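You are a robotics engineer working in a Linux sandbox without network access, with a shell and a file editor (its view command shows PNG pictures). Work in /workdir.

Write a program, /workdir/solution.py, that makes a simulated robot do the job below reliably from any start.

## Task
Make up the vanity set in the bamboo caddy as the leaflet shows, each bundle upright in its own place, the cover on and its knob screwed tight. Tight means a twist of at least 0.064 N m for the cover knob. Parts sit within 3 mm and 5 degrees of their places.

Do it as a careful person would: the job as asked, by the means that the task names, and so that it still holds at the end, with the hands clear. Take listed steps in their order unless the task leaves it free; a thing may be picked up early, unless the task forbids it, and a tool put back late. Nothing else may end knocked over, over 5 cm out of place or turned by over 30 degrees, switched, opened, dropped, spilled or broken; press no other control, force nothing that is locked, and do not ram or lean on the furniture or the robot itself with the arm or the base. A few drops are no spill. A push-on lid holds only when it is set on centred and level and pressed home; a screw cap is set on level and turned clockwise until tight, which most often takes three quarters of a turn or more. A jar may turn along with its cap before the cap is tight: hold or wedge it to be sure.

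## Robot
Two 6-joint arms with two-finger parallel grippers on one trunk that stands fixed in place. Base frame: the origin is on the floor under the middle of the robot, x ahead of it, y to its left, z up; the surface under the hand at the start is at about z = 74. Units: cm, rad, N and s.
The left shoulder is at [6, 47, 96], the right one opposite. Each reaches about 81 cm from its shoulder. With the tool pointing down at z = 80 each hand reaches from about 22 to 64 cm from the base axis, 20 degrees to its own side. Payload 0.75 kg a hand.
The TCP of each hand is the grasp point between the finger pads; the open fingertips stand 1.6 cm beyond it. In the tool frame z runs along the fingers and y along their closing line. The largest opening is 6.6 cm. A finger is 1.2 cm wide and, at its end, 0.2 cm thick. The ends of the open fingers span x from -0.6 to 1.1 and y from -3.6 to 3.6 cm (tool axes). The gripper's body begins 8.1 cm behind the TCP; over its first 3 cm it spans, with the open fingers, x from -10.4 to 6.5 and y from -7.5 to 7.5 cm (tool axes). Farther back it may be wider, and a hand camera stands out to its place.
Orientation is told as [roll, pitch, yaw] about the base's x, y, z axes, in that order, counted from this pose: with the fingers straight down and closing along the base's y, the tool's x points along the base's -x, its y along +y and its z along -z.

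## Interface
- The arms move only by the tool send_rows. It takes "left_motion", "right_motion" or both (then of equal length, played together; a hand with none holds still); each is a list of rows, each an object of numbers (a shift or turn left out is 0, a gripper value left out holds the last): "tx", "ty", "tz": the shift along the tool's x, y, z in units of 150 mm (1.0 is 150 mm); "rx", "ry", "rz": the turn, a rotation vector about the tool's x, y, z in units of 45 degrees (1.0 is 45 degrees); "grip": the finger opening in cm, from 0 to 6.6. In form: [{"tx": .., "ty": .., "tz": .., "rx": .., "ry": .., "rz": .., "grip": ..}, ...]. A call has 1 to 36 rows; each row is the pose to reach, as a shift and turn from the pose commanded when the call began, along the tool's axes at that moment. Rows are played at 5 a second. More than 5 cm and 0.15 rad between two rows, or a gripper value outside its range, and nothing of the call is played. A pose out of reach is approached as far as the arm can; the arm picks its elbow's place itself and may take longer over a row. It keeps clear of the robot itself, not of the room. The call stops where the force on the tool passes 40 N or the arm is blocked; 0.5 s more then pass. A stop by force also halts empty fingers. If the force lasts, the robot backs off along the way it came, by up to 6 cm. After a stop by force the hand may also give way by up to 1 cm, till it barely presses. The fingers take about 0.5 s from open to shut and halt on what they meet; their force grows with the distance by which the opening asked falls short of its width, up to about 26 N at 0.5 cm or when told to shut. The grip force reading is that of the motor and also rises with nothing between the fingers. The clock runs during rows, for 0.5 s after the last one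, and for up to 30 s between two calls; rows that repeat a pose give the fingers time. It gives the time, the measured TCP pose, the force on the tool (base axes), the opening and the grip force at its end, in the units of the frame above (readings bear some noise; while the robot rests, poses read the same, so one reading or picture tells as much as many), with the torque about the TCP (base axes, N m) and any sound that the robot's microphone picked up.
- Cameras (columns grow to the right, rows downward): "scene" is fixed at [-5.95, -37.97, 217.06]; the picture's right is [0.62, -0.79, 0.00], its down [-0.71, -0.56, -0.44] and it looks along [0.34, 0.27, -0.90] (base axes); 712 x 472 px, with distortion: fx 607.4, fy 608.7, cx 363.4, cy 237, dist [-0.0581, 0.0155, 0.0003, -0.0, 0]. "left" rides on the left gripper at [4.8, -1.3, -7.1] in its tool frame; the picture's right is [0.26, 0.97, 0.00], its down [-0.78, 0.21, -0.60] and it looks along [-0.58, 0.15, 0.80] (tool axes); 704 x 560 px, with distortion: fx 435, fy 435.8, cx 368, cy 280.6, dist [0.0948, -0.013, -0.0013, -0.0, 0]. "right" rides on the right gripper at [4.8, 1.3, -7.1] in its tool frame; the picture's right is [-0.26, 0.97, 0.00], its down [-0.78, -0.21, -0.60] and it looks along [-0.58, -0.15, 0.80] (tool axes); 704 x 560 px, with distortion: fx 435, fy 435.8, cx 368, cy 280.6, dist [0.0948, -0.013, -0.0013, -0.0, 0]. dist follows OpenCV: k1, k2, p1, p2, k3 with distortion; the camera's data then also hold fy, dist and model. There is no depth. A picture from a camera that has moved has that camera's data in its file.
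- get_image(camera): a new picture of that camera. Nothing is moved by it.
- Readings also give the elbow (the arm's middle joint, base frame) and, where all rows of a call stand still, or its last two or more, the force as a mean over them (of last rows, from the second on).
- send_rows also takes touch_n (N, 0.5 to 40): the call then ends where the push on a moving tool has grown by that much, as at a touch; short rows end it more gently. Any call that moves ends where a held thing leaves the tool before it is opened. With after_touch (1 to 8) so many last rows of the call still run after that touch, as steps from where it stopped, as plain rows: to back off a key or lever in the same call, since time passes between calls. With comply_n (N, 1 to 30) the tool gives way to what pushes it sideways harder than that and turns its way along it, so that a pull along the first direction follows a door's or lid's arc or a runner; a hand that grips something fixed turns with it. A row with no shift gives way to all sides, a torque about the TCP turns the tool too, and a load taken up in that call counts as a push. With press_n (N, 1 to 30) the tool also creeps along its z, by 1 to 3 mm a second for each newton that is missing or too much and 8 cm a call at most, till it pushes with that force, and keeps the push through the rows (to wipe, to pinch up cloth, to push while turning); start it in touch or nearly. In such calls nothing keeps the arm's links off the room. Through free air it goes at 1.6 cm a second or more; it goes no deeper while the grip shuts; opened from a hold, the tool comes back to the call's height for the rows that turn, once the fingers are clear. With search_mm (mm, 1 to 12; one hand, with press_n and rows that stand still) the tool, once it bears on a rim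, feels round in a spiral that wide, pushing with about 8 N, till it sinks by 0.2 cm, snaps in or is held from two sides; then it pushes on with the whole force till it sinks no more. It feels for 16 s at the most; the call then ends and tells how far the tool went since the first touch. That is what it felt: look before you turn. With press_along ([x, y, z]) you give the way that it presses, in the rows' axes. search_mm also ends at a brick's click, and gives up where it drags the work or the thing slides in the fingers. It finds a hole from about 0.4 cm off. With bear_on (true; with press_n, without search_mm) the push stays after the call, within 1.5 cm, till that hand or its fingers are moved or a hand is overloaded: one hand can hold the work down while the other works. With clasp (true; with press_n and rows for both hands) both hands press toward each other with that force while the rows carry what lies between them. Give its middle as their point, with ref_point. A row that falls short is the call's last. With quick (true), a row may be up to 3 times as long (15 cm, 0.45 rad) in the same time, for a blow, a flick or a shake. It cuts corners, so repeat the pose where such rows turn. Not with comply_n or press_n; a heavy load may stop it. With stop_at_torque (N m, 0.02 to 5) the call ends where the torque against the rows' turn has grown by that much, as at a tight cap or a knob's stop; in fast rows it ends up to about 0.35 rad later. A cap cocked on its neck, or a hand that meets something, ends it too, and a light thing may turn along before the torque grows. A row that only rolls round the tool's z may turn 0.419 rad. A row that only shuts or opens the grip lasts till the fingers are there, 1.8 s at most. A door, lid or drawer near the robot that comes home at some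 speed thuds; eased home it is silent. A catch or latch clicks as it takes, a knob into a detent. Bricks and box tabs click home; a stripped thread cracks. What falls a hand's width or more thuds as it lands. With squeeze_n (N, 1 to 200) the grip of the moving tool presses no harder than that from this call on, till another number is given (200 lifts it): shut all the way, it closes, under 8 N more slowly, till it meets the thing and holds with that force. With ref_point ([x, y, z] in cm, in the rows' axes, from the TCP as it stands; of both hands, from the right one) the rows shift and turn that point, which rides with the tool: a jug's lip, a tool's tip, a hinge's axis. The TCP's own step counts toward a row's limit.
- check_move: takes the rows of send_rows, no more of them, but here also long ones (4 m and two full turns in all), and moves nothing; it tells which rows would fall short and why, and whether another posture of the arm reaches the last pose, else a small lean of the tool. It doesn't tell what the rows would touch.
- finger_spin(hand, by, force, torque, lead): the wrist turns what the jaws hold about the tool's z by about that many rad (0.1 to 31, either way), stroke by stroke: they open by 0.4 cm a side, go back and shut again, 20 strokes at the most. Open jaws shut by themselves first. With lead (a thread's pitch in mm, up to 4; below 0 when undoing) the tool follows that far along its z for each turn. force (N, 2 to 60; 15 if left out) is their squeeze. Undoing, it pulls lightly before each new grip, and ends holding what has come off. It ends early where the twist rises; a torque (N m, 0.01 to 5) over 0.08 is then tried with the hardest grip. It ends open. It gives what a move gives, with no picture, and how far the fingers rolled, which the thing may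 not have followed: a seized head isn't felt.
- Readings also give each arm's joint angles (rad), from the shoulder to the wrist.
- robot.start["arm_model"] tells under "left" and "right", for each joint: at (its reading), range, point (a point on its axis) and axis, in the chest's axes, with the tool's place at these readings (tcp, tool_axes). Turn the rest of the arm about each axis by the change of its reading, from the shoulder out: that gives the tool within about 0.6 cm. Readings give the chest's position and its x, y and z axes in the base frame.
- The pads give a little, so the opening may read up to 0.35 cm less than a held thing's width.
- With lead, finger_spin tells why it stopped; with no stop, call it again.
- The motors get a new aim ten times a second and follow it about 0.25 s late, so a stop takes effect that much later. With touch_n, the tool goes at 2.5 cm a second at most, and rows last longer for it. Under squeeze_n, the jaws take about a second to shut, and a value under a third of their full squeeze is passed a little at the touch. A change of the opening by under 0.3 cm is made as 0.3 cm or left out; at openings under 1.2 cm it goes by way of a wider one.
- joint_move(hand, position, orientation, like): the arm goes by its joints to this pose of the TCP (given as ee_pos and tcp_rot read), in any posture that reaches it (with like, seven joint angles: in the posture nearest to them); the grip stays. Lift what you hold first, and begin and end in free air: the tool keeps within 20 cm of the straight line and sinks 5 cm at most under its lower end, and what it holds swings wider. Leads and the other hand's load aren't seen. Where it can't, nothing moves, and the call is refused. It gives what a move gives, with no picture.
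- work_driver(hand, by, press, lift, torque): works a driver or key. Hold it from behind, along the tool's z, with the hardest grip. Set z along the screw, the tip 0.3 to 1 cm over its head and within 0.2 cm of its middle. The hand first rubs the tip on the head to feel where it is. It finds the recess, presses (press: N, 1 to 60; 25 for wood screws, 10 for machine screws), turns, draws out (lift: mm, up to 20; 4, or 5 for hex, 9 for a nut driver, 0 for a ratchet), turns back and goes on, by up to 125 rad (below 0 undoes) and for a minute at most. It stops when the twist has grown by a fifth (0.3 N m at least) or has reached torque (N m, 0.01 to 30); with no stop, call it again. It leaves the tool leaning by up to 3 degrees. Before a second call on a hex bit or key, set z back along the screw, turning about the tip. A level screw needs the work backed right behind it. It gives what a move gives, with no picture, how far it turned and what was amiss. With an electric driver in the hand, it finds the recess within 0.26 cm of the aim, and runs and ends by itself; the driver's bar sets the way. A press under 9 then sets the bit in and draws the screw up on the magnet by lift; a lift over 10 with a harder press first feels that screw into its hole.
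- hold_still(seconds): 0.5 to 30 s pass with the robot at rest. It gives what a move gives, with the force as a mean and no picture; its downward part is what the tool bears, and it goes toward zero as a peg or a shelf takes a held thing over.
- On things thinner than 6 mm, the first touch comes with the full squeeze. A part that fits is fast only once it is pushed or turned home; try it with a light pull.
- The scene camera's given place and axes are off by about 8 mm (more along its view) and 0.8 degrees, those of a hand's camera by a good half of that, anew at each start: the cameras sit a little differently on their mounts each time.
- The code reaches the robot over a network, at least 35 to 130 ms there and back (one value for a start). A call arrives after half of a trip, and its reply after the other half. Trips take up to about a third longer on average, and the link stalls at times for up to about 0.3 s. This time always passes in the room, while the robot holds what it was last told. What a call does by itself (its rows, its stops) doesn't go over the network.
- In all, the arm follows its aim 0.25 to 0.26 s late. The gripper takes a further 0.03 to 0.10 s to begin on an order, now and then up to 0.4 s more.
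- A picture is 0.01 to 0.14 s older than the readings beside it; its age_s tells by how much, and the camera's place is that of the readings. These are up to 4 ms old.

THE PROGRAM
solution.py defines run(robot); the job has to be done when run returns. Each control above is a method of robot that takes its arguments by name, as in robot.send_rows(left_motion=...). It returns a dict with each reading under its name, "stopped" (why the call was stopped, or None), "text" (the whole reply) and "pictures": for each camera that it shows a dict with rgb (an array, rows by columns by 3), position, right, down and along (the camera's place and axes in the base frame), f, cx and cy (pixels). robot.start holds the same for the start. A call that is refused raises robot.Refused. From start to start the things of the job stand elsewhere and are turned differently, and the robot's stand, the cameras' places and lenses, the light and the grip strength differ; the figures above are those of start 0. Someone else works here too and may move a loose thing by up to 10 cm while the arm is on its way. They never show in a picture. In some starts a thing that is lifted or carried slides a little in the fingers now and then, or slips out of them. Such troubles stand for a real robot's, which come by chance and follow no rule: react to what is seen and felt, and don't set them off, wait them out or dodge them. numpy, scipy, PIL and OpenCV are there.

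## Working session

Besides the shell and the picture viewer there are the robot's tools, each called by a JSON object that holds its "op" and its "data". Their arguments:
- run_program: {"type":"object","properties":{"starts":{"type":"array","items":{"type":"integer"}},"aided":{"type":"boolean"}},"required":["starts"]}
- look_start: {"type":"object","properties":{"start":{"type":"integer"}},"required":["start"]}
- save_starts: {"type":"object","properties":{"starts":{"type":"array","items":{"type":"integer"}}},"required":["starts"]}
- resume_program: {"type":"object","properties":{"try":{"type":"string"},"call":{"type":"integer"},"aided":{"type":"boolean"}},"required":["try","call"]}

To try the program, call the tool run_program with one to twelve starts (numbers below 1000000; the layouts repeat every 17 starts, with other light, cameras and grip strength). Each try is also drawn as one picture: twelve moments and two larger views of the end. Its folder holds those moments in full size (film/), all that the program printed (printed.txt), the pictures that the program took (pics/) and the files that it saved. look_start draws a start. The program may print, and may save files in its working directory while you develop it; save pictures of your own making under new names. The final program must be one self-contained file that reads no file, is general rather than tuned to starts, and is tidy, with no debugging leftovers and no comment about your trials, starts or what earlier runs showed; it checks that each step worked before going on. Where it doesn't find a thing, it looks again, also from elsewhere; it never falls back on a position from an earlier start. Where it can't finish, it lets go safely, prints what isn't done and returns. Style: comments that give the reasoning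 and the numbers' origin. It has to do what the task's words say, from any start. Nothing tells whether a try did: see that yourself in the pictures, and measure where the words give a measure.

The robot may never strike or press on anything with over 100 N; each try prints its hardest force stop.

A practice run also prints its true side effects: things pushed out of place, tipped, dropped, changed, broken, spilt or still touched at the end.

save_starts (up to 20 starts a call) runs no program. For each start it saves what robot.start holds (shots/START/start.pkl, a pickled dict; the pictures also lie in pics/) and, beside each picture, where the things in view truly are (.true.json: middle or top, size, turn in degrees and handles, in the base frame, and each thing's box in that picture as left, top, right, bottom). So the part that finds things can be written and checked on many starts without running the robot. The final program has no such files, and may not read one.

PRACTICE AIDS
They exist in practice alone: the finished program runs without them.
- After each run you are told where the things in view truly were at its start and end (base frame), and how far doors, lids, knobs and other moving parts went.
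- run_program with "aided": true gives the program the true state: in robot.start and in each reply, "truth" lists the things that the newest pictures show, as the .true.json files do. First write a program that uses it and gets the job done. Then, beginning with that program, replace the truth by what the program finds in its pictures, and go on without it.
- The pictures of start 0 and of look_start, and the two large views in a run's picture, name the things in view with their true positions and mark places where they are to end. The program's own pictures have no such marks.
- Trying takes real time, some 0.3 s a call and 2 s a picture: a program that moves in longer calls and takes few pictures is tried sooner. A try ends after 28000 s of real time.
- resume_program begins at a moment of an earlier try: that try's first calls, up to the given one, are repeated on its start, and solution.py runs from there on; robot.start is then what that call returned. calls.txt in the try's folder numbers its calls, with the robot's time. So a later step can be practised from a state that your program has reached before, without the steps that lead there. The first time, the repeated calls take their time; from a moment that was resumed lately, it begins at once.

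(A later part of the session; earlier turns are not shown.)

```bash
cd /workdir && cat src/30_vision.py src/35_search.py
```

```text
# ---------------------------------------------------------------------------
# Fitting a shape's edges to a picture.
# ---------------------------------------------------------------------------

def sample(image, where):
    """Bilinear lookup at an array of (column, row) places."""
    flat = np.ascontiguousarray(where, np.float32).reshape(-1, 2)
    padded = np.zeros((-(-len(flat) // 1024) * 1024, 2), np.float32)  # remap limits a side's length
    padded[:len(flat)] = flat
    values = cv2.remap(image, padded.reshape(-1, 1024, 2), None, cv2.INTER_LINEAR,
                       borderMode=cv2.BORDER_REPLICATE)
    return values.reshape(len(padded), -1)[:len(flat)].reshape(*where.shape[:-1], -1)


class Picture:
    """A camera's picture with its lens."""

    def __init__(self, data):
        self.rgb = data["rgb"]
        self.size = np.array(self.rgb.shape[1::-1])
        self.focal = np.array([data["f"], data.get("fy", data["f"])])
        self.centre = np.array([data["cx"], data["cy"]])
        self.dist = np.array(data.get("dist", np.zeros(5)), float)
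        axes = Rotation.from_matrix(np.array([data["right"], data["down"], data["along"]]).T)
        self.told_pose = pose(data["position"], axes.as_matrix())
        # Added before colours are divided, so that grain in dark places stays small.
        self.floor = 0.08 * float(np.median(self.rgb)) + 3
        self.smooth = cv2.GaussianBlur(np.float32(self.rgb), (0, 0), 0.7)

    def project(self, points):
        """Pixels of points given in the camera's frame."""
        xy = points[..., :2] / np.maximum(points[..., 2:], 0.1)
        x, y = xy[..., 0], xy[..., 1]
        k1, k2, p1, p2, k3 = self.dist
        r2 = np.minimum(x * x + y * y, 2.0)
        gain = 1 + r2 * (k1 + r2 * (k2 + r2 * k3))
        bent = np.stack([x * gain + 2 * p1 * x * y + p2 * (r2 + 2 * x * x),
                         y * gain + 2 * p2 * x * y + p1 * (r2 + 2 * y * y)], -1)
        return bent * self.focal + self.centre

    def rays(self, pixels):
        """Unit rays, in the camera's frame, through pixels."""
        pixels = np.asarray(pixels, float)
        points = np.concatenate([(pixels - self.centre) / self.focal, np.ones_like(pixels[..., :1])], -1)
        for _ in range(5):
            points[..., :2] += (pixels - self.project(points)) / self.focal
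        return unit(points)

    def grid(self, step):
        return np.stack(np.meshgrid(*(np.arange(0, size, step) for size in self.size)), -1)

    def inside(self, pixels, margin=4):
        return ((pixels > margin) & (pixels < self.size - 1 - margin)).all(-1)

    @lru_cache(maxsize=4)
    def reduced(self, times):
        """The picture with pixels that are so many times as wide."""
        if times <= 1:
            return self
        small = copy(self)
        small.size, small.focal, small.centre = self.size // times, self.focal / times, (self.centre + 0.5) / times - 0.5
        width, height = small.size * times
        small.rgb = cv2.resize(np.float32(self.rgb[:height, :width]), small.size, interpolation=cv2.INTER_AREA)
        small.smooth = cv2.GaussianBlur(small.rgb, (0, 0), 0.7)
        return small

    @lru_cache(maxsize=12)
    def steps(self, blur):
        """Gradients of log colour at this blur, scaled to the height of a step, for every blur-th pixel."""
        log = np.log(cv2.GaussianBlur(np.float32(self.rgb), (0, 0), blur) + self.floor)
        gain = np.hypot(blur, 1.0) * np.sqrt(2 * np.pi) / 8
        return [cv2.Sobel(log, cv2.CV_32F, *order, scale=gain)[::blur, ::blur].copy() for order in ((1, 0), (0, 1))]


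class Edges:
    """The edge points of one thing that a camera should see, and the colour step across each."""

    def __init__(self, picture, camera, shape, place, others, blur=1.0, most=600):
        seen = inverse(camera) @ place
        eye = inverse(seen)[:3, 3]
        fronts = (np.einsum("nij,nj->ni", shape.faces, eye - shape.points) > 0).sum(1)
        facing = (fronts == 1) | ((fronts == 2) & shape.sharp)
        points = carry(seen, shape.points)
        index = np.flatnonzero((facing | (shape.materials == MATERIAL["clear"])) & (points[:, 2] > 2)
                               & picture.inside(picture.project(points)))[:5 * most]
        points = points[index]
        distance = np.linalg.norm(points, axis=1)
        ray = unit(points)
        across = np.cross(ray, shape.tangents[index] @ seen[:3, :3].T)
        end_on = np.linalg.norm(across, axis=1) < 0.15
        across = unit(across) * (0.7 + 0.7 * blur) / picture.focal[0]
        rays = unit(np.vstack([ray, ray - across, ray + across])) @ camera[:3, :3].T
        depth, material, normal, layers, owner = trace([(shape, place)] + others, camera[:3, 3], rays)
        colour = np.log(shade(material, normal, layers) + 8).reshape(3, -1, 3)
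        depth, owner, material = depth.reshape(3, -1), owner.reshape(3, -1), material.reshape(3, -1)
        hidden = (depth[0] < distance - 0.12) | ((owner > 0) & (depth < distance)).any(0)
        step = colour[2] - colour[1]
        # Behind an edge of the same material it is shadowed, by about a third.
        alike = material[1] == material[2]
        hits = (rays * depth.reshape(-1, 1)).reshape(3, -1, 3)
        apart = np.abs(((hits[2] - hits[1]) * normal.reshape(3, -1, 3)[1:]).sum(-1)).max(0) > 0.2
        shadowed = alike & apart & (owner[1:] == 0).any(0) & (material[1] != MATERIAL["robot"])
        step -= (0.35 * shadowed * np.clip(depth[2] - depth[1], -1, 1))[:, None]
        # Shadows make brightness less telling than hue (Fisher's weighting).
        grey = step.mean(1, keepdims=True)
        weighted = (step - grey) + grey * np.where(alike, 1.0, 0.15)[:, None]
        self.filter = unit(weighted)
        self.height = (self.filter * step).sum(1)
        keep = np.flatnonzero(~hidden & ~end_on & (self.height > 0.04) & (shape.creased | ~alike | apart))
        # Points that crowd together in the picture say the same, so one of them is enough.
        cells = np.c_[picture.project(points[keep]) / 3, unit(across[keep]) * np.sign(grey[keep])].round()
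        keep = keep[np.sort(np.unique(cells, axis=0, return_index=True)[1])][:most]
        self.index, self.filter, self.height = index[keep], self.filter[keep], self.height[keep]
        self.points = shape.points[self.index]
        self.pixels = picture.project(points[keep])
        along = picture.project(points[keep] + 0.01 * shape.tangents[self.index] @ seen[:3, :3].T) - self.pixels
        normals = unit(along[:, ::-1] * [1, -1])
        outward = picture.project(ray[keep] + across[keep]) - self.pixels
        self.normals = normals * np.sign((normals * outward).sum(1))[:, None]

    def __len__(self):
        return len(self.index)

    def scores(self, picture, seen, blur):
        """How well the edges lie on the picture's steps, for each of many poses as seen from the camera."""
        pixels = picture.project(carry(seen, self.points).astype(np.float32))
        gx, gy = ((sample(g, pixels / blur) * self.filter.astype(np.float32)).sum(-1) for g in picture.steps(blur))
        nx, ny = self.normals.T
        response = np.maximum(gx * nx + gy * ny - 0.7 * np.abs(gx * ny - gy * nx), 0)
        response /= response + 0.4 * self.height
        return np.where(picture.inside(pixels, 0), response, 0.15).mean(1)

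    def locate(self, picture, reach):
        """Each edge's offset along its normal, in pixels, and how clear it is (0 to 1)."""
        offsets = np.arange(-reach - 1, reach + 1.01, 0.5)
        lines = self.pixels[:, None] + self.normals[:, None] * offsets[:, None]
        aside = 1.5 * self.normals[:, None, ::-1] * [1, -1]
        profile = sum(sample(picture.smooth, lines + k * aside) for k in (-1, 0, 1)) / 3
        profile /= profile.mean(1, keepdims=True) + picture.floor
        profile = np.einsum("nkc,nc->nk", profile, self.filter)
        slope = 3.0 * (profile[:, 2:] - profile[:, :-2]) / self.height[:, None]
        before, here, after = slope[:, :-2], slope[:, 1:-1], slope[:, 2:]
        clearness = np.where((here >= before) & (here > after), np.maximum(here, 0), 0)
        clearness /= clearness + 0.4
        offsets = offsets[2:-2]
        best = (clearness * np.exp(-0.5 * (offsets / reach) ** 2)).argmax(1)
        pick = np.arange(len(best)), best
        bend = np.minimum(before[pick] - 2 * here[pick] + after[pick], -1e-9)
        fine = np.clip(0.5 * (before[pick] - after[pick]) / bend, -1, 1)
        return offsets[best] + 0.5 * fine, clearness[pick]

    def jacobian(self, picture, seen):
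        """Pixels along each normal for a unit of each part of the thing's twist."""
        now = picture.project(carry(seen, self.points))
        moved = [picture.project(carry(nudge(seen, twist), self.points)) for twist in 1e-4 * np.eye(6)]
        return np.einsum("knc,nc->nk", np.array(moved) - now, self.normals) / 1e-4


class Fit:
    """Where a thing lies in one picture.

    spread is the covariance of the twist by which it may be off the expected
    place. The result is that twist, the information that the edges gave about
    it, and the share of the edges that were found (support). Without rng there
    is no search, and the thing is only sought within a few pixels.
    """

    def __init__(self, picture, camera, shape, place, others, spread, rng):
        self.twist, self.information, self.pull = np.zeros(6), np.zeros((6, 6)), np.zeros(6)
        self.support, self.count, self.merit = 0.0, 0, 0.0
        self.camera, self.shape, self.place, self.others = camera, shape, place, others
        self.seen = inverse(camera) @ place
        # A rough outline is sought in a picture so coarse that it looks smooth.
        self.picture = picture.reduced(round(shape.roughness * picture.focal[0] / length(self.seen[:3, 3])))
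        self.spread = spread + 1e-9 * np.eye(6)
        self.stiffness = np.linalg.inv(self.spread)
        if rng is None or self.search(rng):
            self.polish()

    def edges(self, blur, most):
        return Edges(self.picture, self.camera, self.shape, nudge(self.place, self.twist), self.others, blur, most)

    def blur_for(self, edges, spread):
        jacobian = edges.jacobian(self.picture, nudge(self.seen, self.twist))
        return np.sqrt(np.einsum("ni,ij,nj->n", jacobian, spread, jacobian).mean())

    def search(self, rng):
        """Draw twists, keep the best and draw again around them, ever sharper."""
        edges = self.edges(1.0, 150)
        if len(edges) < 8:
            return False
        spread, elite, blur = self.spread * 1.5, self.twist[None], None
        width = self.blur_for(edges, spread)
        for stage in range(12):
            if width < 1.0:
                break
            level = next((b for b in (8, 4, 2) if width > 2.0 * b), 1)
            if level != blur or stage == 1:
                blur, edges = level, self.edges(min(level, 3), 150)
                if len(edges) < 8:
                    return False
            count = int(np.clip(150 * width, 300, 3000)) if stage == 0 else 500
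            twists = np.vstack([elite, elite[rng.integers(len(elite), size=count)]
                                + rng.multivariate_normal(np.zeros(6), spread, count, method="eigh")])
            score = edges.scores(self.picture, nudge(self.seen, twists), blur)
            score -= 0.003 * np.einsum("ni,ij,nj->n", twists, self.stiffness, twists)
            elite = twists[np.argsort(-score)[:12]]
            self.twist = elite[0]
            # The next draws stay wide in the directions that the picture says little about.
            jacobian = edges.jacobian(self.picture, nudge(self.seen, self.twist))
            width *= 0.55 if stage else 0.35
            spread = np.linalg.inv(2 * self.stiffness + 5 * jacobian.T @ jacobian / len(edges) / width ** 2)
        return True

    def polish(self):
        """Least squares on the edges' offsets, with outliers weighted down."""
        for reach, scale in ((4, 2.0), (3, 1.0), (2, 0.7)):
            edges = self.edges(1.0, 500)
            if len(edges) < 8:
                return
            offset, clearness = edges.locate(self.picture, reach)
            jacobian = edges.jacobian(self.picture, nudge(self.seen, self.twist))
            # Neighbours share their errors: 60 points at most count as independent, at 0.5 px each.
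            worth = min(1.0, 60 / len(edges)) / 0.5 ** 2
            change = np.zeros(6)
            for _ in range(5):
                miss = offset - jacobian @ change
                weight = worth * clearness ** 2 / (1 + (miss / scale) ** 2) ** 2
                information = jacobian.T @ (weight[:, None] * jacobian)
                pull = jacobian.T @ (weight * offset)
                change = np.linalg.solve(information + self.stiffness, pull - self.stiffness @ self.twist)
            self.information, self.pull = information, pull + information @ self.twist
            self.twist = self.twist + change
        good = (np.abs(offset - jacobian @ change) < 1.2) & (clearness > 0.4)
        self.support, self.count, self.merit = good.mean(), len(edges), (clearness * good - 0.15).sum()

    def sight(self):
        """The thing's pose from the camera, with the information and pull about a twist from there."""
        return nudge(self.seen, self.twist), self.information, self.pull - self.information @ self.twist


class StudFit:
    """Where the cover's stud shows: a patch of its outline that differs from all around it."""

    GRAIN = 0.04  # cm a pixel in the patch

    def __init__(self, picture, camera, place, others, spread):
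        self.information, self.pull, self.support = np.zeros((6, 6)), np.zeros(6), 0.0
        middle = carry(place, STUD.middle)
        distance, ray = length(middle - camera[:3, 3]), unit(middle - camera[:3, 3])
        hidden = trace(others, camera[:3, 3], unit(carry(place, STUD.points) - camera[:3, 3]))[0].min() < distance
        if hidden or ray @ camera[:3, 2] < 0.5 or not picture.inside(picture.project(ray @ camera[:3, :3]), 20):
            return
        across = (camera[:3, :3] @ swing(UP, ray @ camera[:3, :3]))[:, :2].T
        slopes = across @ place[:3, :3] @ adjoint(pose(-STUD.middle))[:3]
        doubt = slopes @ spread @ slopes.T + 0.05 ** 2 * np.eye(2)
        reach = int((min(3.5 * np.sqrt(doubt.diagonal().max()), 4) + 1.5) / self.GRAIN)
        grid = np.stack(np.meshgrid(*[np.arange(-reach, reach + 1) * self.GRAIN] * 2), -1)
        patch = sample(picture.smooth, picture.project(carry(inverse(camera), middle + grid @ across)))
        patch = np.clip(60 * np.log(patch + picture.floor) - 90, 0, 255).astype(np.uint8)
        odd = cv2.absdiff(patch, cv2.medianBlur(patch, 45)).mean(-1, dtype=np.float32) / 60
        odd = np.minimum(cv2.morphologyEx(odd, cv2.MORPH_CLOSE, np.ones((3, 3))) / 0.12, 1)
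        outline = cv2.convexHull(np.float32((carry(place, STUD.points) - middle) @ across.T / self.GRAIN + 25))
        inner = cv2.fillConvexPoly(np.zeros((51, 51), np.float32), np.int32(16 * outline), 1, shift=4)
        ring = cv2.dilate(inner, cv2.getStructuringElement(cv2.MORPH_ELLIPSE, (15, 15))) - inner
        score = cv2.filter2D(odd, -1, inner / inner.sum() - ring / ring.sum())
        best = (score - 0.012 * np.einsum("ijk,kl,ijl->ij", grid, np.linalg.inv(doubt), grid)).argmax()
        self.support, offset = score.flat[best], grid.reshape(-1, 2)[best]
        self.information, self.pull = slopes.T @ slopes / 0.06 ** 2, slopes.T @ offset / 0.06 ** 2


# ---------------------------------------------------------------------------
# Searching pictures for what may be anywhere.
# ---------------------------------------------------------------------------

def climb(score, low, high, count, rng, later=400):
    """The best of many random rows of numbers, bettered by drawing again around the leaders."""
    low, high = np.array(low, float), np.array(high, float)
    tries, width = rng.uniform(low, high, (count, len(low))), (high - low) / count ** (1 / np.count_nonzero(high - low))
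    for _ in range(7):
        scores = np.concatenate([score(part) for part in np.array_split(tries, len(tries) // 2000 + 1)])
        elite = tries[np.argsort(-scores)[:later // 12]]
        tries = np.vstack([elite, rng.choice(elite, later) + width * rng.normal(size=(later, len(low)))])
        width = width * 0.6
    return elite[0], scores.max()


def level_poses(rows, height):
    """Poses from rows of (x, y, yaw)."""
    return hinge(Z, rows[..., 2], np.stack([rows[..., 0], rows[..., 1], height + 0 * rows[..., 0]], -1))


def resting_spread(place, slide, spin=0.03, rise=0.04, tilt=0.008):
    """The doubt about a thing that rests on something: it can slide and spin, but hardly rise or tilt."""
    axes = adjoint(pose(axes=place[:3, :3].T))
    return axes @ spread_of(slide, slide, rise, tilt, tilt, spin) @ axes.T


def outline(half_x, half_y, count=12):
    """Points around a rectangle in the xy plane."""
    marks = np.linspace(-0.9, 0.9, count)
    ring = [point for side in SIDES for mark in marks for point in ((mark, side, 0), (side, mark, 0))]
    return np.array(ring) * (half_x, half_y, 0)


def rim_contrast(picture, image, seen, half, band):
    """By how much an image is higher just inside a rectangle than just outside, all along it."""
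    inner, outer = (picture.project(carry(seen, outline(half[0] + a * band, half[1] + a * band))) for a in SIDES)
    return (sample(image, inner) - sample(image, outer))[..., 0] * picture.inside(outer, 0)


def find_board(picture, screens, rng):
    """The caddy's frame in the base frame. The mat is half as bright as the table around it.

    The arms are dark too, so what their screens cover is left out.
    """
    dark = -np.log(cv2.GaussianBlur(picture.smooth.mean(-1), (0, 0), 2) + picture.floor)
    rays = picture.rays(picture.grid(4)) @ picture.told_pose[:3, :3].T
    hidden = trace(screens, picture.told_pose[:3, 3], rays.reshape(-1, 3))[-1].reshape(rays.shape[:2]) >= 0
    dark[cv2.resize(cv2.dilate(np.uint8(hidden), np.ones((5, 5))), picture.size) > 0] = np.nan

    def score(rows):
        seen = inverse(picture.told_pose) @ level_poses(rows, MAT_HEIGHT) @ pose((*BOARD_MIDDLE, 0))
        contrasts = [rim_contrast(picture, dark, seen, BOARD_HALF, band) for band in (0.7, 2.5)]
        return np.clip(np.nan_to_num(contrasts), -0.2, 0.4).mean((0, -1))

    return level_poses(climb(score, (25, -30, -2.2), (70, 30, -0.9), 20000, rng)[0], MAT_HEIGHT)


def find_leaflet(view, rng):
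    """The pose of the leaflet's sheet, which is brighter than the room and full of print; or None."""
    picture, camera = view.picture, view.camera
    light = np.log(picture.smooth.mean(-1) + picture.floor)
    paper = cv2.morphologyEx(light, cv2.MORPH_CLOSE, np.ones((5, 5)))
    lines = np.clip((paper - light - 0.05) / 0.15, 0, 1)
    reach = int(3.0 * picture.focal[0] / length(camera[:3, 3])) | 1
    busy = np.minimum(cv2.blur(lines, (reach, reach)) / 0.08, 1)
    face = np.array([(x, y, 0) for x in np.linspace(-0.9, 0.9, 10) for y in np.linspace(-0.9, 0.9, 7)]) * LEAFLET_HALF

    def sheets(rows):
        return level_poses(rows, 0) @ hinge(X, LEAFLET_LEAN) @ pose((0, LEAFLET_HALF[1], 0))

    def score(rows):
        seen = inverse(camera) @ sheets(rows)
        pixels = picture.project(carry(seen, face))
        return (((sample(busy, pixels)[..., 0] - 0.3) * picture.inside(pixels, 0)).mean(-1)
                + rim_contrast(picture, busy, seen, LEAFLET_HALF, 2.0).mean(-1)
                + 3 * np.clip(rim_contrast(picture, paper, seen, LEAFLET_HALF, 0.5), -0.1, 0.15).mean(-1))

    place = sheets(climb(score, (-30, 17, -0.7), (30, 45, 0.7), 6000, rng)[0])
    for scale in (1, 0.4):
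        fit = Fit(picture, camera, LEAFLET, place, [], scale ** 2 * resting_spread(place, 2, 0.12, 0.3, 0.01), rng)
        place = nudge(place, fit.twist)
    return place if fit.support > 0.6 else None


def level_at(points):
    """The height of the caddy's floor, the mat or the table under points."""
    inside = (np.abs(points[..., :2]) < (7.4, 2.2)).all(-1)
    return np.where((np.abs(points[..., :2] - BOARD_MIDDLE) < BOARD_HALF).all(-1), CADDY_FLOOR * inside, TABLE_TOP)


class Cues:
    """A small copy of a view: where it shows a thing's colours instead of the known scenery's."""

    def __init__(self, view, scenery, shape):
        picture = view.picture
        self.view, self.step = view, 3 if view.arm else 2
        pixels = picture.grid(self.step)
        colour = np.log(sample(cv2.blur(picture.smooth, (self.step, self.step)), pixels) + 3)
        rays = picture.rays(pixels).reshape(-1, 3) @ view.camera[:3, :3].T
        depth, material, normal, layers, _ = trace(scenery + view.hands, view.camera[:3, 3], rays)
        expected = np.log(shade(material, normal, layers) + 3).reshape(colour.shape)
        material = material.reshape(colour.shape[:2])
        self.depth = np.float32(np.where(material == MATERIAL["robot"], 0, depth.reshape(material.shape)))
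        # The mat sets the white balance. The table's and the paper's own tints are taken as they show.
        hits = (view.camera[:3, 3] + rays * depth[:, None]).reshape(colour.shape)
        near = (np.abs(hits[..., 0]) < 42) & (np.abs(hits[..., 1] - 15) < 29)
        grounds = [material == MATERIAL[name] for name in ("mat", "table", "paper")]
        for number, ground in enumerate(g for g in grounds if (g & near).sum() > 150):
            cast = np.median((colour - expected)[ground & near], 0)
            if number:
                expected[ground] += cast
            else:
                colour = colour - cast
        rest = colour - expected
        kinds = {solid.material for solid in shape.solids}
        if MATERIAL["clear"] in kinds:
            # Clear plastic lightens the mat by about a quarter, and tints light things green by 6 %.
            lighter, greener = rest.mean(-1) / 0.25, (rest[..., 1] - rest[..., 0]) / 0.06
            pale = (material == MATERIAL["table"]) | (material == MATERIAL["paper"])
            cue = np.where(pale, greener, lighter * (material == MATERIAL["mat"])) * (hue_gap(rest) < 0.12)
            self.depth[~pale & (material != MATERIAL["mat"])] = 0
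        else:
            fore = np.min([oddness(colour - np.log(PALETTE[kind] + 3), 0.09, 0.6, 0.35) for kind in kinds], 0)
            cue = (np.minimum(oddness(rest, 0.05, 0.25, 0.2), 3) - fore) / 1.5
        self.cue = np.float32(np.clip(cue, 0, 1))

    def at(self, points):
        """The cue at points in space, and whether each is in sight."""
        local = carry(np.float32(inverse(self.view.camera)), points)
        pixels = self.view.picture.project(local)
        cue, depth = sample(np.dstack([self.cue, self.depth]), pixels / self.step).T
        seen = self.view.picture.inside(pixels, 0) & (local[:, 2] > 5) & (length(local) < depth)
        return cue * seen, seen


def hue_gap(difference):
    return length(difference - difference.mean(-1, keepdims=True))


def oddness(difference, hue, darker, lighter):
    """How far a difference of log colours lies beyond what tint, shade and light explain."""
    light = difference.mean(-1)
    return np.hypot(hue_gap(difference) / hue, np.maximum(np.maximum(-darker - light, light - lighter), 0) / 0.1)


class Hull:
    """For each cell of the space over the table, the share of views that show a thing's colours there."""

    CELL = 0.6

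    def __init__(self, thing, cues, low, high):
        self.low = np.array(low, float)
        grid = np.stack(np.meshgrid(*(np.arange(a, b, self.CELL, dtype=np.float32) for a, b in zip(low, high)),
                                    indexing="ij"), -1)
        votes, voters = np.sum([c.at(grid.reshape(-1, 3)) for c in cues], 0)
        self.share = np.pad((votes / (voters + 0.7)).reshape(grid.shape[:3]), 1, "edge")
        self.share[:, :, [0, -1]] = 0
        skin = thing.skin()
        skin = skin[np.random.default_rng(0).permutation(len(skin))[:48]]
        self.inner, self.outer = skin * (1 - 0.45 / np.maximum(thing.half, 0.6)), skin * (1 + 0.9 / thing.half)

    def score(self, places):
        """How much more the thing's colours show just inside it than just outside."""
        shares = []
        for points in (self.inner, self.outer):
            index = np.rint((carry(places, points) - self.low) / self.CELL + 1).astype(int)
            shares.append(self.share[tuple(np.moveaxis(np.clip(index, 0, np.array(self.share.shape) - 1), -1, 0))].mean(-1))
        return shares[0] - shares[1]
```

```bash
cd /workdir && cat src/40_arm.py src/45_motion.py src/50_room.py
```

```text
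# ---------------------------------------------------------------------------
# An arm: where its hand truly is, and how to get it somewhere.
# ---------------------------------------------------------------------------

# Each joint's axis and its place on the link before, as arm_model tells them.
LINKS = ((Z, (0, 0, 0)), (Y, (0, 0, 0)), (Y, (5.955, 0, 30)),
         (Z, (0, 0, 30)), (Y, (0, 0, 0)), (Z, (0, 0, 19.97)))
HAND_LENGTH = 19.97
# The joints' ranges, less the errors of their readings. The elbow stays 0.3 rad
# short of straight and the wrist 0.3 rad from its singular pose.
LOWEST = np.array([-2.8, -1.6, 0.5, -2.8, 0.3, -2.9])
HIGHEST = np.array([2.8, 1.19, 2.9, 2.8, 2.12, 2.9])
FINGERS_DOWN = np.diag([-1.0, 1.0, -1.0])
OPEN = 6.6
# The fingers' inner faces fall back from their tips, so they bear on their last centimetres.
PAD, TIP, CORNER = np.array([0.35, 0.0, 0.8]), np.array([0.35, 0.0, 1.4]), np.array([0.9, 0.0, 1.65])


def chain(q):
    """The frames behind the six joints, from the shoulder; the last is the tool."""
    frames = [np.eye(4)]
    for joint, (axis, place) in enumerate(LINKS):
        frames.append(frames[-1] @ hinge(axis, q[..., joint], place))
    return np.stack(frames[1:], -3)


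def angles_for(tool):
    """The joint angles, elbow up, for a tool pose in the shoulder's frame."""
    x, y, z = np.moveaxis(tool[..., :3, 3] - HAND_LENGTH * tool[..., :3, 2], -1, 0)
    upper, crook = np.hypot(5.955, 30), np.arctan2(5.955, 30)
    bend = np.arccos(np.clip((x * x + y * y + z * z - upper ** 2 - 30 ** 2) / (60 * upper), -1, 1))
    waist = np.arctan2(y, x)
    shoulder = np.arctan2(np.hypot(x, y), z) - np.arctan2(30 * np.sin(bend), upper + 30 * np.cos(bend)) - crook
    rest = hinge(Y, -shoulder - bend - crook) @ hinge(Z, -waist) @ tool
    return np.stack([waist, shoulder, bend + crook, np.arctan2(rest[..., 1, 2], rest[..., 0, 2]),
                     np.arccos(np.clip(rest[..., 2, 2], -1, 1)),
                     np.arctan2(rest[..., 2, 1], -rest[..., 2, 0])], -1)


def joint_twists(frames):
    """The twist, in the frame around the arm, that a radian of each joint gives."""
    return np.stack([adjoint(frames[..., joint, :, :])[..., 3 + axis]
                     for joint, (axis, _) in enumerate(LINKS)], -1)


def within_range(q, slack=0.0):
    """Whether postures are allowed; in passing, the margins may be used up to some slack (rad)."""
    return ((q > LOWEST - slack) & (q < HIGHEST + slack / 4)).all(-1)


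class Calibration:
    """Takes joint readings to true poses in the caddy's frame.

    The readings are off by the arm's stand, by an offset in each joint and by
    the seats of fingers and camera. These 24 errors are fitted to every sight
    of the board and of the fingers; then about 0.3 mm are left.
    """

    PRIOR = spread_of([2, 2, 0.8], [0.012, 0.012, 0.025],       # stand, as the scene camera tells it
                      [0.04, 0.015, 0.015, 0.08, 0.04, 0.05],    # joints
                      [0.08] * 3, [0.004] * 3,                   # fingers
                      [0.45] * 3, [0.007] * 3)                   # camera
    JOINT_NOISE = 0.0006  # rad; the readings come in steps of 0.0015

    def __init__(self, shoulder, mount):
        self.told_shoulder, self.told_mount = shoulder, mount
        self.errors, self.spread = np.zeros(24), self.PRIOR
        self.board_sights, self.finger_sights = [], []
        self.apply()

    def apply(self):
        stand, self.offsets, tip, seat = self.errors.reshape(4, 6)
        self.shoulder = nudge(np.eye(4), stand) @ self.told_shoulder
        self.tip, self.mount = nudge(np.eye(4), tip), nudge(self.told_mount, seat)

    def frames(self, q):
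        return self.shoulder @ chain(q + self.offsets)

    def tool(self, q):
        return self.frames(q)[..., -1, :, :] @ self.tip

    def angles(self, tool):
        return angles_for(inverse(self.shoulder) @ tool @ inverse(self.tip)) - self.offsets

    def slopes(self, q):
        """The camera's pose, and its twist in the caddy's frame for a unit of each error."""
        frames = self.frames(q)
        tool = frames[..., -1, :, :] @ self.tip
        camera = tool @ self.mount
        stand = np.broadcast_to(np.eye(6), q.shape[:-1] + (6, 6))
        return camera, np.concatenate([stand, joint_twists(frames), adjoint(tool), adjoint(camera)], -1)

    def noise(self, slopes):
        joints = slopes[..., 6:12] * self.JOINT_NOISE
        return joints @ np.swapaxes(joints, -1, -2)

    def camera(self, q):
        """The camera's pose, and the covariance of its twist in the caddy's frame."""
        camera, slopes = self.slopes(q)
        return camera, slopes @ self.spread @ slopes.T + 2 * self.noise(slopes)

    def solve(self):
        """Gauss-Newton over all sights; each is a seen pose with its information and pull."""
        for _ in range(3):
            information = np.linalg.inv(self.PRIOR)
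            pull = -information @ self.errors
            for seen, known, drawn in self.finger_sights:
                slopes = np.hstack([np.zeros((6, 18)), -adjoint(self.mount)])
                information += slopes.T @ known @ slopes
                pull += slopes.T @ (drawn - known @ twist_between(seen, inverse(self.mount)))
            if self.board_sights:
                q, seen, known, drawn = map(np.array, zip(*self.board_sights))
                camera, slopes = self.slopes(q)
                miss = twist_between(seen, inverse(camera))[..., None]
                # Sights from other postures count less, so what the model lacks stays local.
                distance = length((q - q[-1])[:, :5])[:, None, None]
                blend = np.linalg.inv(np.eye(6) + known @ self.noise(slopes) * (1 + 4 * distance))
                back = -np.swapaxes(slopes, 1, 2) @ blend
                information -= (back @ known @ slopes).sum(0)
                pull += (back @ (drawn[..., None] - known @ miss)).sum(0)[:, 0]
            self.spread = np.linalg.inv(information)
            self.errors = self.errors + self.spread @ pull
            self.apply()


def tool_slopes(q, point=(0, 0, 0)):
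    """How a point of the tool shifts and turns, in the shoulder's axes, for a radian of each joint."""
    frames = chain(q)
    return adjoint(pose(-carry(frames[-1], point))) @ joint_twists(frames)


class Friction:
    """Learns, by a Kalman filter, how far each joint stays behind its command.

    A joint rests anywhere in a band around the command and is dragged by the
    band's edge. The state holds each band's half width, its middle, its sag
    for each cm of the hand's lever, and a twist by which the whole aim is off.
    """

    # The same move, made again and again, scatters by this much at the tool (cm, rad) and in each joint.
    TOOL_SCATTER, JOINT_SCATTER = spread_of([0.07] * 3, [0.0025] * 3), spread_of([0.0017] * 6)

    def __init__(self):
        self.state = 1e-3 * np.r_[4, 13, 6.5, 1.5, 1.3, 4, np.zeros(6), 0, 0.2, 0.07, 0, 0.3, 0, np.zeros(6)]
        self.spread = spread_of([0.001] * 6, [0.004] * 6, [0.0001] * 6, [0.15] * 3, [0.005] * 3)

    @staticmethod
    def slopes(q, direction):
        lever = -tool_slopes(q, (0, 0, -HAND_LENGTH / 2))[2]
        return np.hstack([-np.eye(6) * direction, np.eye(6), np.diag(lever), np.linalg.inv(tool_slopes(q))])

    def lag(self, q, direction):
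        return self.slopes(q, direction) @ self.state

    def learn(self, q, direction, lag, travel):
        self.spread[6:12, 6:12] += 0.0005 ** 2 * (0.1 + 4 * travel) * np.eye(6)
        moved = direction != 0
        slopes = self.slopes(q, direction)[moved]
        miss = lag[moved] - slopes @ self.state
        doubt = (slopes @ self.spread @ slopes.T + self.JOINT_SCATTER[moved][:, moved]
                 + slopes[:, 18:] @ self.TOOL_SCATTER @ slopes[:, 18:].T)
        doubt *= max(1, miss @ np.linalg.solve(doubt, miss) / 20)  # a touch, not friction
        gain = np.linalg.solve(doubt, slopes @ self.spread).T
        self.state = self.state + gain @ miss
        self.spread = self.spread - gain @ slopes @ self.spread


def strides(path):
    """How far the tool goes between postures; a row may be 5 cm or 0.15 rad, so a radian counts 36 cm."""
    tools = chain(path)[:, -1]
    moves = twist_between(tools[:-1], tools[1:])
    return np.maximum(length(moves[:, :3]), 36 * length(moves[:, 3:]))


class Arm:
    """Moves one arm by joint paths, with the joints' friction made up for."""

    # N m for a radian between command and reading, from pushing on the mat.
    STIFFNESS = np.array([43.0, 265.0, 227.0, 10.0, 37.0, 10.0])

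    def __init__(self, robot, side):
        self.robot, self.side = robot, side
        self.sign = 1 if side == "right" else -1
        self.shoulder = pose((6, -47 * self.sign, 96))
        self.park = self.rest(np.array(robot.start["pictures"]["scene"]["position"]))
        self.friction, self.model, self.load = Friction(), None, None
        self.read(robot.start)
        self.command, self.adrift = self.q.copy(), False

    def rest(self, eye):
        """A folded posture. It turns away from the table if it would hide over a tenth of it from the scene camera."""
        rays = unit(np.array(list(product(range(25, 71, 5), range(-40, 41, 5), [MAT_HEIGHT]))) - eye)
        postures = [np.array([waist, -0.43, 2.1, 0, 1.48, waist]) for waist in self.sign * np.array([0.22, -0.25, -0.7])]
        return min(postures, key=lambda q: max(np.mean(trace(self.screens(q), eye, rays)[-1] >= 0), 0.1))

    def screens(self, q):
        """[(shape, pose)] of the limbs and the hand in the base frame, as the readings tell them."""
        frames = self.shoulder @ chain(q)
        return [(LIMB, frames[1]), (LIMB, frames[2]), (hand_shape(OPEN), frames[5])]

    def read(self, reply):
        # The third of the seven readings is a blank; the left arm counts its rolls the other way.
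        self.q = np.delete(reply[self.side + "_joint angles"], 2) * [self.sign, 1, 1, self.sign, 1, self.sign]
        self.gap, self.reply = reply[self.side + "_finger_gap"], reply

    @property
    def tool(self):
        return self.model.tool(self.q)

    @property
    def parked(self):
        return length(self.q - self.park) < 0.2

    def send(self, commands, grip=None, **options):
        """Play joint commands as rows, each told from the pose commanded before the call."""
        commands = np.vstack([self.command, commands])
        commands = np.vstack([np.linspace(a, b, int(way / 4.5) + 2)[1:]
                              for a, b, way in zip(commands, commands[1:], strides(commands))])
        for part in np.array_split(commands, -(-len(commands) // 36)):
            steps = twist_between(chain(self.command)[-1], chain(part)[:, -1]) / np.repeat([15, np.pi / 4], 3)
            rows = [dict(zip(("tx", "ty", "tz", "rx", "ry", "rz"), map(float, step))) for step in steps]
            if grip is not None:
                rows = [dict(row, grip=float(grip)) for row in rows]
            try:
                self.read(self.robot.send_rows(**{self.side + "_motion": rows}, **options))
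            except self.robot.Refused as refusal:
                raise Trouble(f"a move was refused: {refusal}") from refusal
            self.command = part[-1]
            if self.reply["stopped"]:
                # The robot now takes the measured pose for its command, so the lag counts from here.
                self.command, self.friction = self.q.copy(), Friction()
                raise Trouble(self.reply["stopped"])
            if "out of reach" in self.reply["text"]:
                # The command now stands where the row fell short, which is not told.
                self.command, self.adrift = self.q - self.friction.lag(self.q, 0), True
                raise Trouble(f"the {self.side} arm fell short")

    def anchor(self):
        """Give the command as a pose in the base frame, so that it is known exactly again."""
        tool = self.shoulder @ chain(self.command)[-1]
        orientation = Rotation.from_matrix(tool[:3, :3] @ FINGERS_DOWN).as_euler("xyz")
        with suppress(self.robot.Refused):
            self.read(self.robot.joint_move(hand=self.side, position=tool[:3, 3].tolist(), orientation=orientation.tolist(),
                                            like=self.reply[self.side + "_joint angles"]))
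            self.adrift, self.friction = False, Friction()

    def follow(self, path, step=3.5, grip=None, free=True, **options):
        """Go along a dense joint path, step cm a row at most, easing in and out. Free moves teach about friction."""
        path = np.vstack([self.q, path])
        way = np.r_[0, np.cumsum(strides(path) + 1e-9)]
        count = int(np.ceil(way[-1] / step)) + (3 if way[-1] > 0.7 else 1)
        speeds = np.minimum(1, np.minimum(np.arange(1, count + 1), np.arange(count, 0, -1)) ** 1.5 / 5)
        marks = way[-1] * np.cumsum(speeds) / speeds.sum()
        rows = np.array([np.interp(marks, way, joint) for joint in path.T]).T
        dragged, command, direction, commands = self.q, self.command, np.zeros(6), []
        for row in rows:
            # A joint keeps its command until it has to move by more than the readings' error.
            moving = np.abs(row - dragged) > np.where(direction * (row - dragged) > 0, 0, 0.001)
            direction = np.where(moving, np.sign(row - dragged), direction)
            dragged = np.where(moving, row, dragged)
            command = np.where(moving, row - self.friction.lag(row, direction), command)
            commands.append(command)
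        self.send(commands + [command] * (1 + (way[-1] > 3)), grip, **options)
        if free and direction.any():
            self.friction.learn(self.q, direction, self.q - command, length(self.q - path[0]))

    def straight(self, target, start=None):
        """The joint path on which the tool goes straight to a pose."""
        start = self.tool if start is None else start
        twist = twist_between(start, target)
        count = int(length(twist[:3]) / 0.5 + length(twist[3:]) / 0.05) + 2
        return self.model.angles(between(start, target, np.linspace(0, 1, count)))

    def line(self, target, step=1.5, **options):
        path = self.straight(target)
        if not within_range(path, 0.16).all():
            raise Trouble(f"the {self.side} arm does not reach")
        self.follow(path, step, **options)

    def aim(self, target, point=PAD, within=0.1, tries=5):
        """Bring a point of the tool over its place in the target pose, to within so many cm.

        Each move lands about 0.7 mm off at random, so it is made again until one is good.
        """
        for _ in range(tries):
            miss = carry(self.tool, point) - carry(target, point)
            if length(miss[:2]) < within and abs(miss[2]) < 0.17 and length(twist_between(self.tool, target)[3:]) < 0.02:
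                return True
            self.line(target, 1.0)
        return False

    def press(self, force, shifts=((0, 0, 0),)):
        """Push down with a force (N) from where the tool is, by the joints' springs, through some shifts."""
        slopes = adjoint(pose(-carry(self.tool, PAD))) @ joint_twists(self.model.frames(self.q))
        spring = -force * slopes[Z] / 100 / self.STIFFNESS
        path = self.model.angles(shifted(self.tool, np.array(shifts, float)))
        self.send(np.vstack([path, path[-1]]) + spring - self.friction.lag(self.q, np.tanh(spring / 0.002)))

    def relax(self):
        """Take out of the joints what spring their friction would not hold."""
        self.send([np.clip(self.command, *(self.q - self.friction.lag(self.q, 0.7 * side) for side in SIDES))])

    def grip(self, gap, squeeze=200):
        self.send([self.command] * 3, gap, squeeze_n=squeeze)
        for _ in range(4):
            before = self.gap
            if abs(before - gap) < 0.1:
                break
            self.send([self.command] * 2)
            if abs(self.gap - before) < 0.02:
                break

    def mount(self):
        """The camera's pose on the tool, as the robot tells it."""
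        start = self.robot.start
        axes = Rotation.from_euler("xyz", start[self.side + "_tcp_rot"]).as_matrix() @ FINGERS_DOWN
        return inverse(pose(start[self.side + "_ee_pos"], axes)) @ Picture(start["pictures"][self.side]).told_pose


# ---------------------------------------------------------------------------
# Keeping clear: the arm as balls, all else as boxes and cylinders.
# ---------------------------------------------------------------------------

class Blocks:
    """Obstacles, each a (pose, half sizes, round) triple."""

    def __init__(self, blocks):
        self.blocks = [(inverse(place).astype(np.float32), np.array(half, np.float32), is_round,
                        place[2, 3] + np.abs(place[2, :3]) @ half) for place, half, is_round in blocks]

    def distance(self, points, radii=0.0):
        """The gap (cm) from each ball to the nearest block or the table; 4 at most."""
        points = np.asarray(points, np.float32)
        radii = np.broadcast_to(radii, points.shape[:-1])
        low = points[..., 2] - radii
        gap = np.minimum(low - TABLE_TOP, 4.0)
        for back, half, is_round, top in self.blocks:
            near = low < top + 4
            out = np.abs(carry(back, points[near]))
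            if is_round:
                out[:, 0], out[:, 1] = length(out[:, :2]), -9
            out -= half
            gap[near] = np.minimum(gap[near], length(np.maximum(out, 0)) + np.minimum(out.max(1), 0) - radii[near])
        return gap


def block(xs, ys, zs):
    low, high = np.array([xs, ys, zs], float).T
    return pose((low + high) / 2), np.abs(high - low) / 2, False


MAT_BLOCK = block((-28, 28), (-14, 16), (-2, 0))
ANYWHERE = block((-50, 50), (-25, 30), (-2, 7.5))  # where a part may stand that is not found
BACK_OF_TABLE = block((-50, 50), (26, 60), (-2, 26))  # likewise for the leaflet
TRUNK_BLOCK = block((-40, 17.5), (-65, 65), (0, 83.8))  # in the base frame, as check_move outlines it
FIXED_BLOCKS = ([block((-8.1, 8.1), (a * 2.2, a * 2.9), (0, CADDY_RIM)) for a in SIDES]
                + [block((a * 7.4, a * 8.1), (-2.9, 2.9), (0, CADDY_RIM)) for a in SIDES]
                + [block((a * 6.7, a * 8.8), (-3.6, 3.6), (0, 0.95)) for a in SIDES]
                + [block((-8, 8), (-2.8, 2.8), (0, CADDY_FLOOR))]
                + [block((x - 1.1, x + 1.1), (y - 2.8, y + 2.8), (0, HOLDER_RIM)) for x, y in HOLDERS])


@lru_cache(maxsize=None)
def finger_points(gap):
    """Points on the fingers, closer together than a divider is thick plus twice the margin."""
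    points = []
    for side in SIDES:
        tip, back = finger_corners(side, gap, 7.2).reshape(2, 4, 3)
        points += [ring for share in np.linspace(0, 1, 11) ** 1.3 for corners in [tip + share * (back - tip)]
                   for ring in (corners, (corners + corners[[1, 3, 0, 2]]) / 2)]
    return np.vstack(points)


def hand_balls(gap, sign):
    """Rows of (x, y, z, radius) in the tool's frame: carriages, rail, bracket, camera, motor."""
    return np.array([(x, a * (gap / 2 + 2.6), -6.6, 1.7) for a in SIDES for x in (-1.3, 0.4)]
                    + [(x, y, -10.3, 2.4) for y in (-4.8, -1.6, 1.6, 4.8) for x in (-1.3, 1.0)]
                    + [(-5, 0, -11.2, 2.6), (-8, 0, -10.6, 2.8), (5.0, 1.3 * sign, -8.0, 1.8),
                       (0, 0, -14.5, 3.6), (0, 0, -19.5, 3.8)])


def arm_balls(arm, q, gap):
    """Centres and radii of the balls of an arm, without its fingers, at one or many postures."""
    frames = arm.model.frames(q)
    hand = hand_balls(gap, arm.sign)
    forearm = [(0, 0, z) for z in np.linspace(0, 25, 6)]
    upper = [(0, 0, z) for z in np.linspace(0, 30, 6)]
    centres = [carry(frames[..., 5, :, :], hand[:, :3]), carry(frames[..., 2, :, :], forearm),
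               carry(frames[..., 1, :, :], upper)]
    return np.concatenate(centres, -2), np.r_[hand[:, 3], [4.0] * 6, [5.0] * 6]


def arches(start, end):
    """Joint paths between two postures, from low to high."""
    for height in (0, 0.05, 0.1, 0.16, 0.24, 0.35, 0.5):
        for arch in height * np.array([(0, -1, 0, 0, 0, 0), (0, -1.6, 1.1, 0, 0.5, 0)])[:1 + (height > 0)]:
            corners = [start, start + arch, end + arch, end]
            yield np.vstack([np.linspace(a, b, int(np.abs(b - a) @ [40, 40, 30, 15, 15, 8]) + 2)
                             for a, b in zip(corners, corners[1:])])


def glides(arm, start, end):
    """Joint paths between two tool poses that stay low: straight, or around an end of the caddy."""
    for x, spin in [(0, 0), *product((20.5 * arm.sign, -20.5 * arm.sign), (0, 0.5, -0.5))]:
        tools = between(start, end, (0, 1 / 3, 2 / 3, 1, 1))
        if x:
            tools[1:3] = hinge(Z, spin, [(x, y, 0) for y in tools[::4, 1, 3]]) @ pose(axes=tools[1:3, :3, :3])
            tools[1:4, 2, 3] = end[2, 3] + 1.2  # over the knob
        path = np.vstack([arm.straight(b, a) for a, b in zip(tools, tools[1:])])
        if within_range(path, 0.05).all() and np.abs(np.diff(path, axis=0)).max() < 0.5:
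            yield path
```

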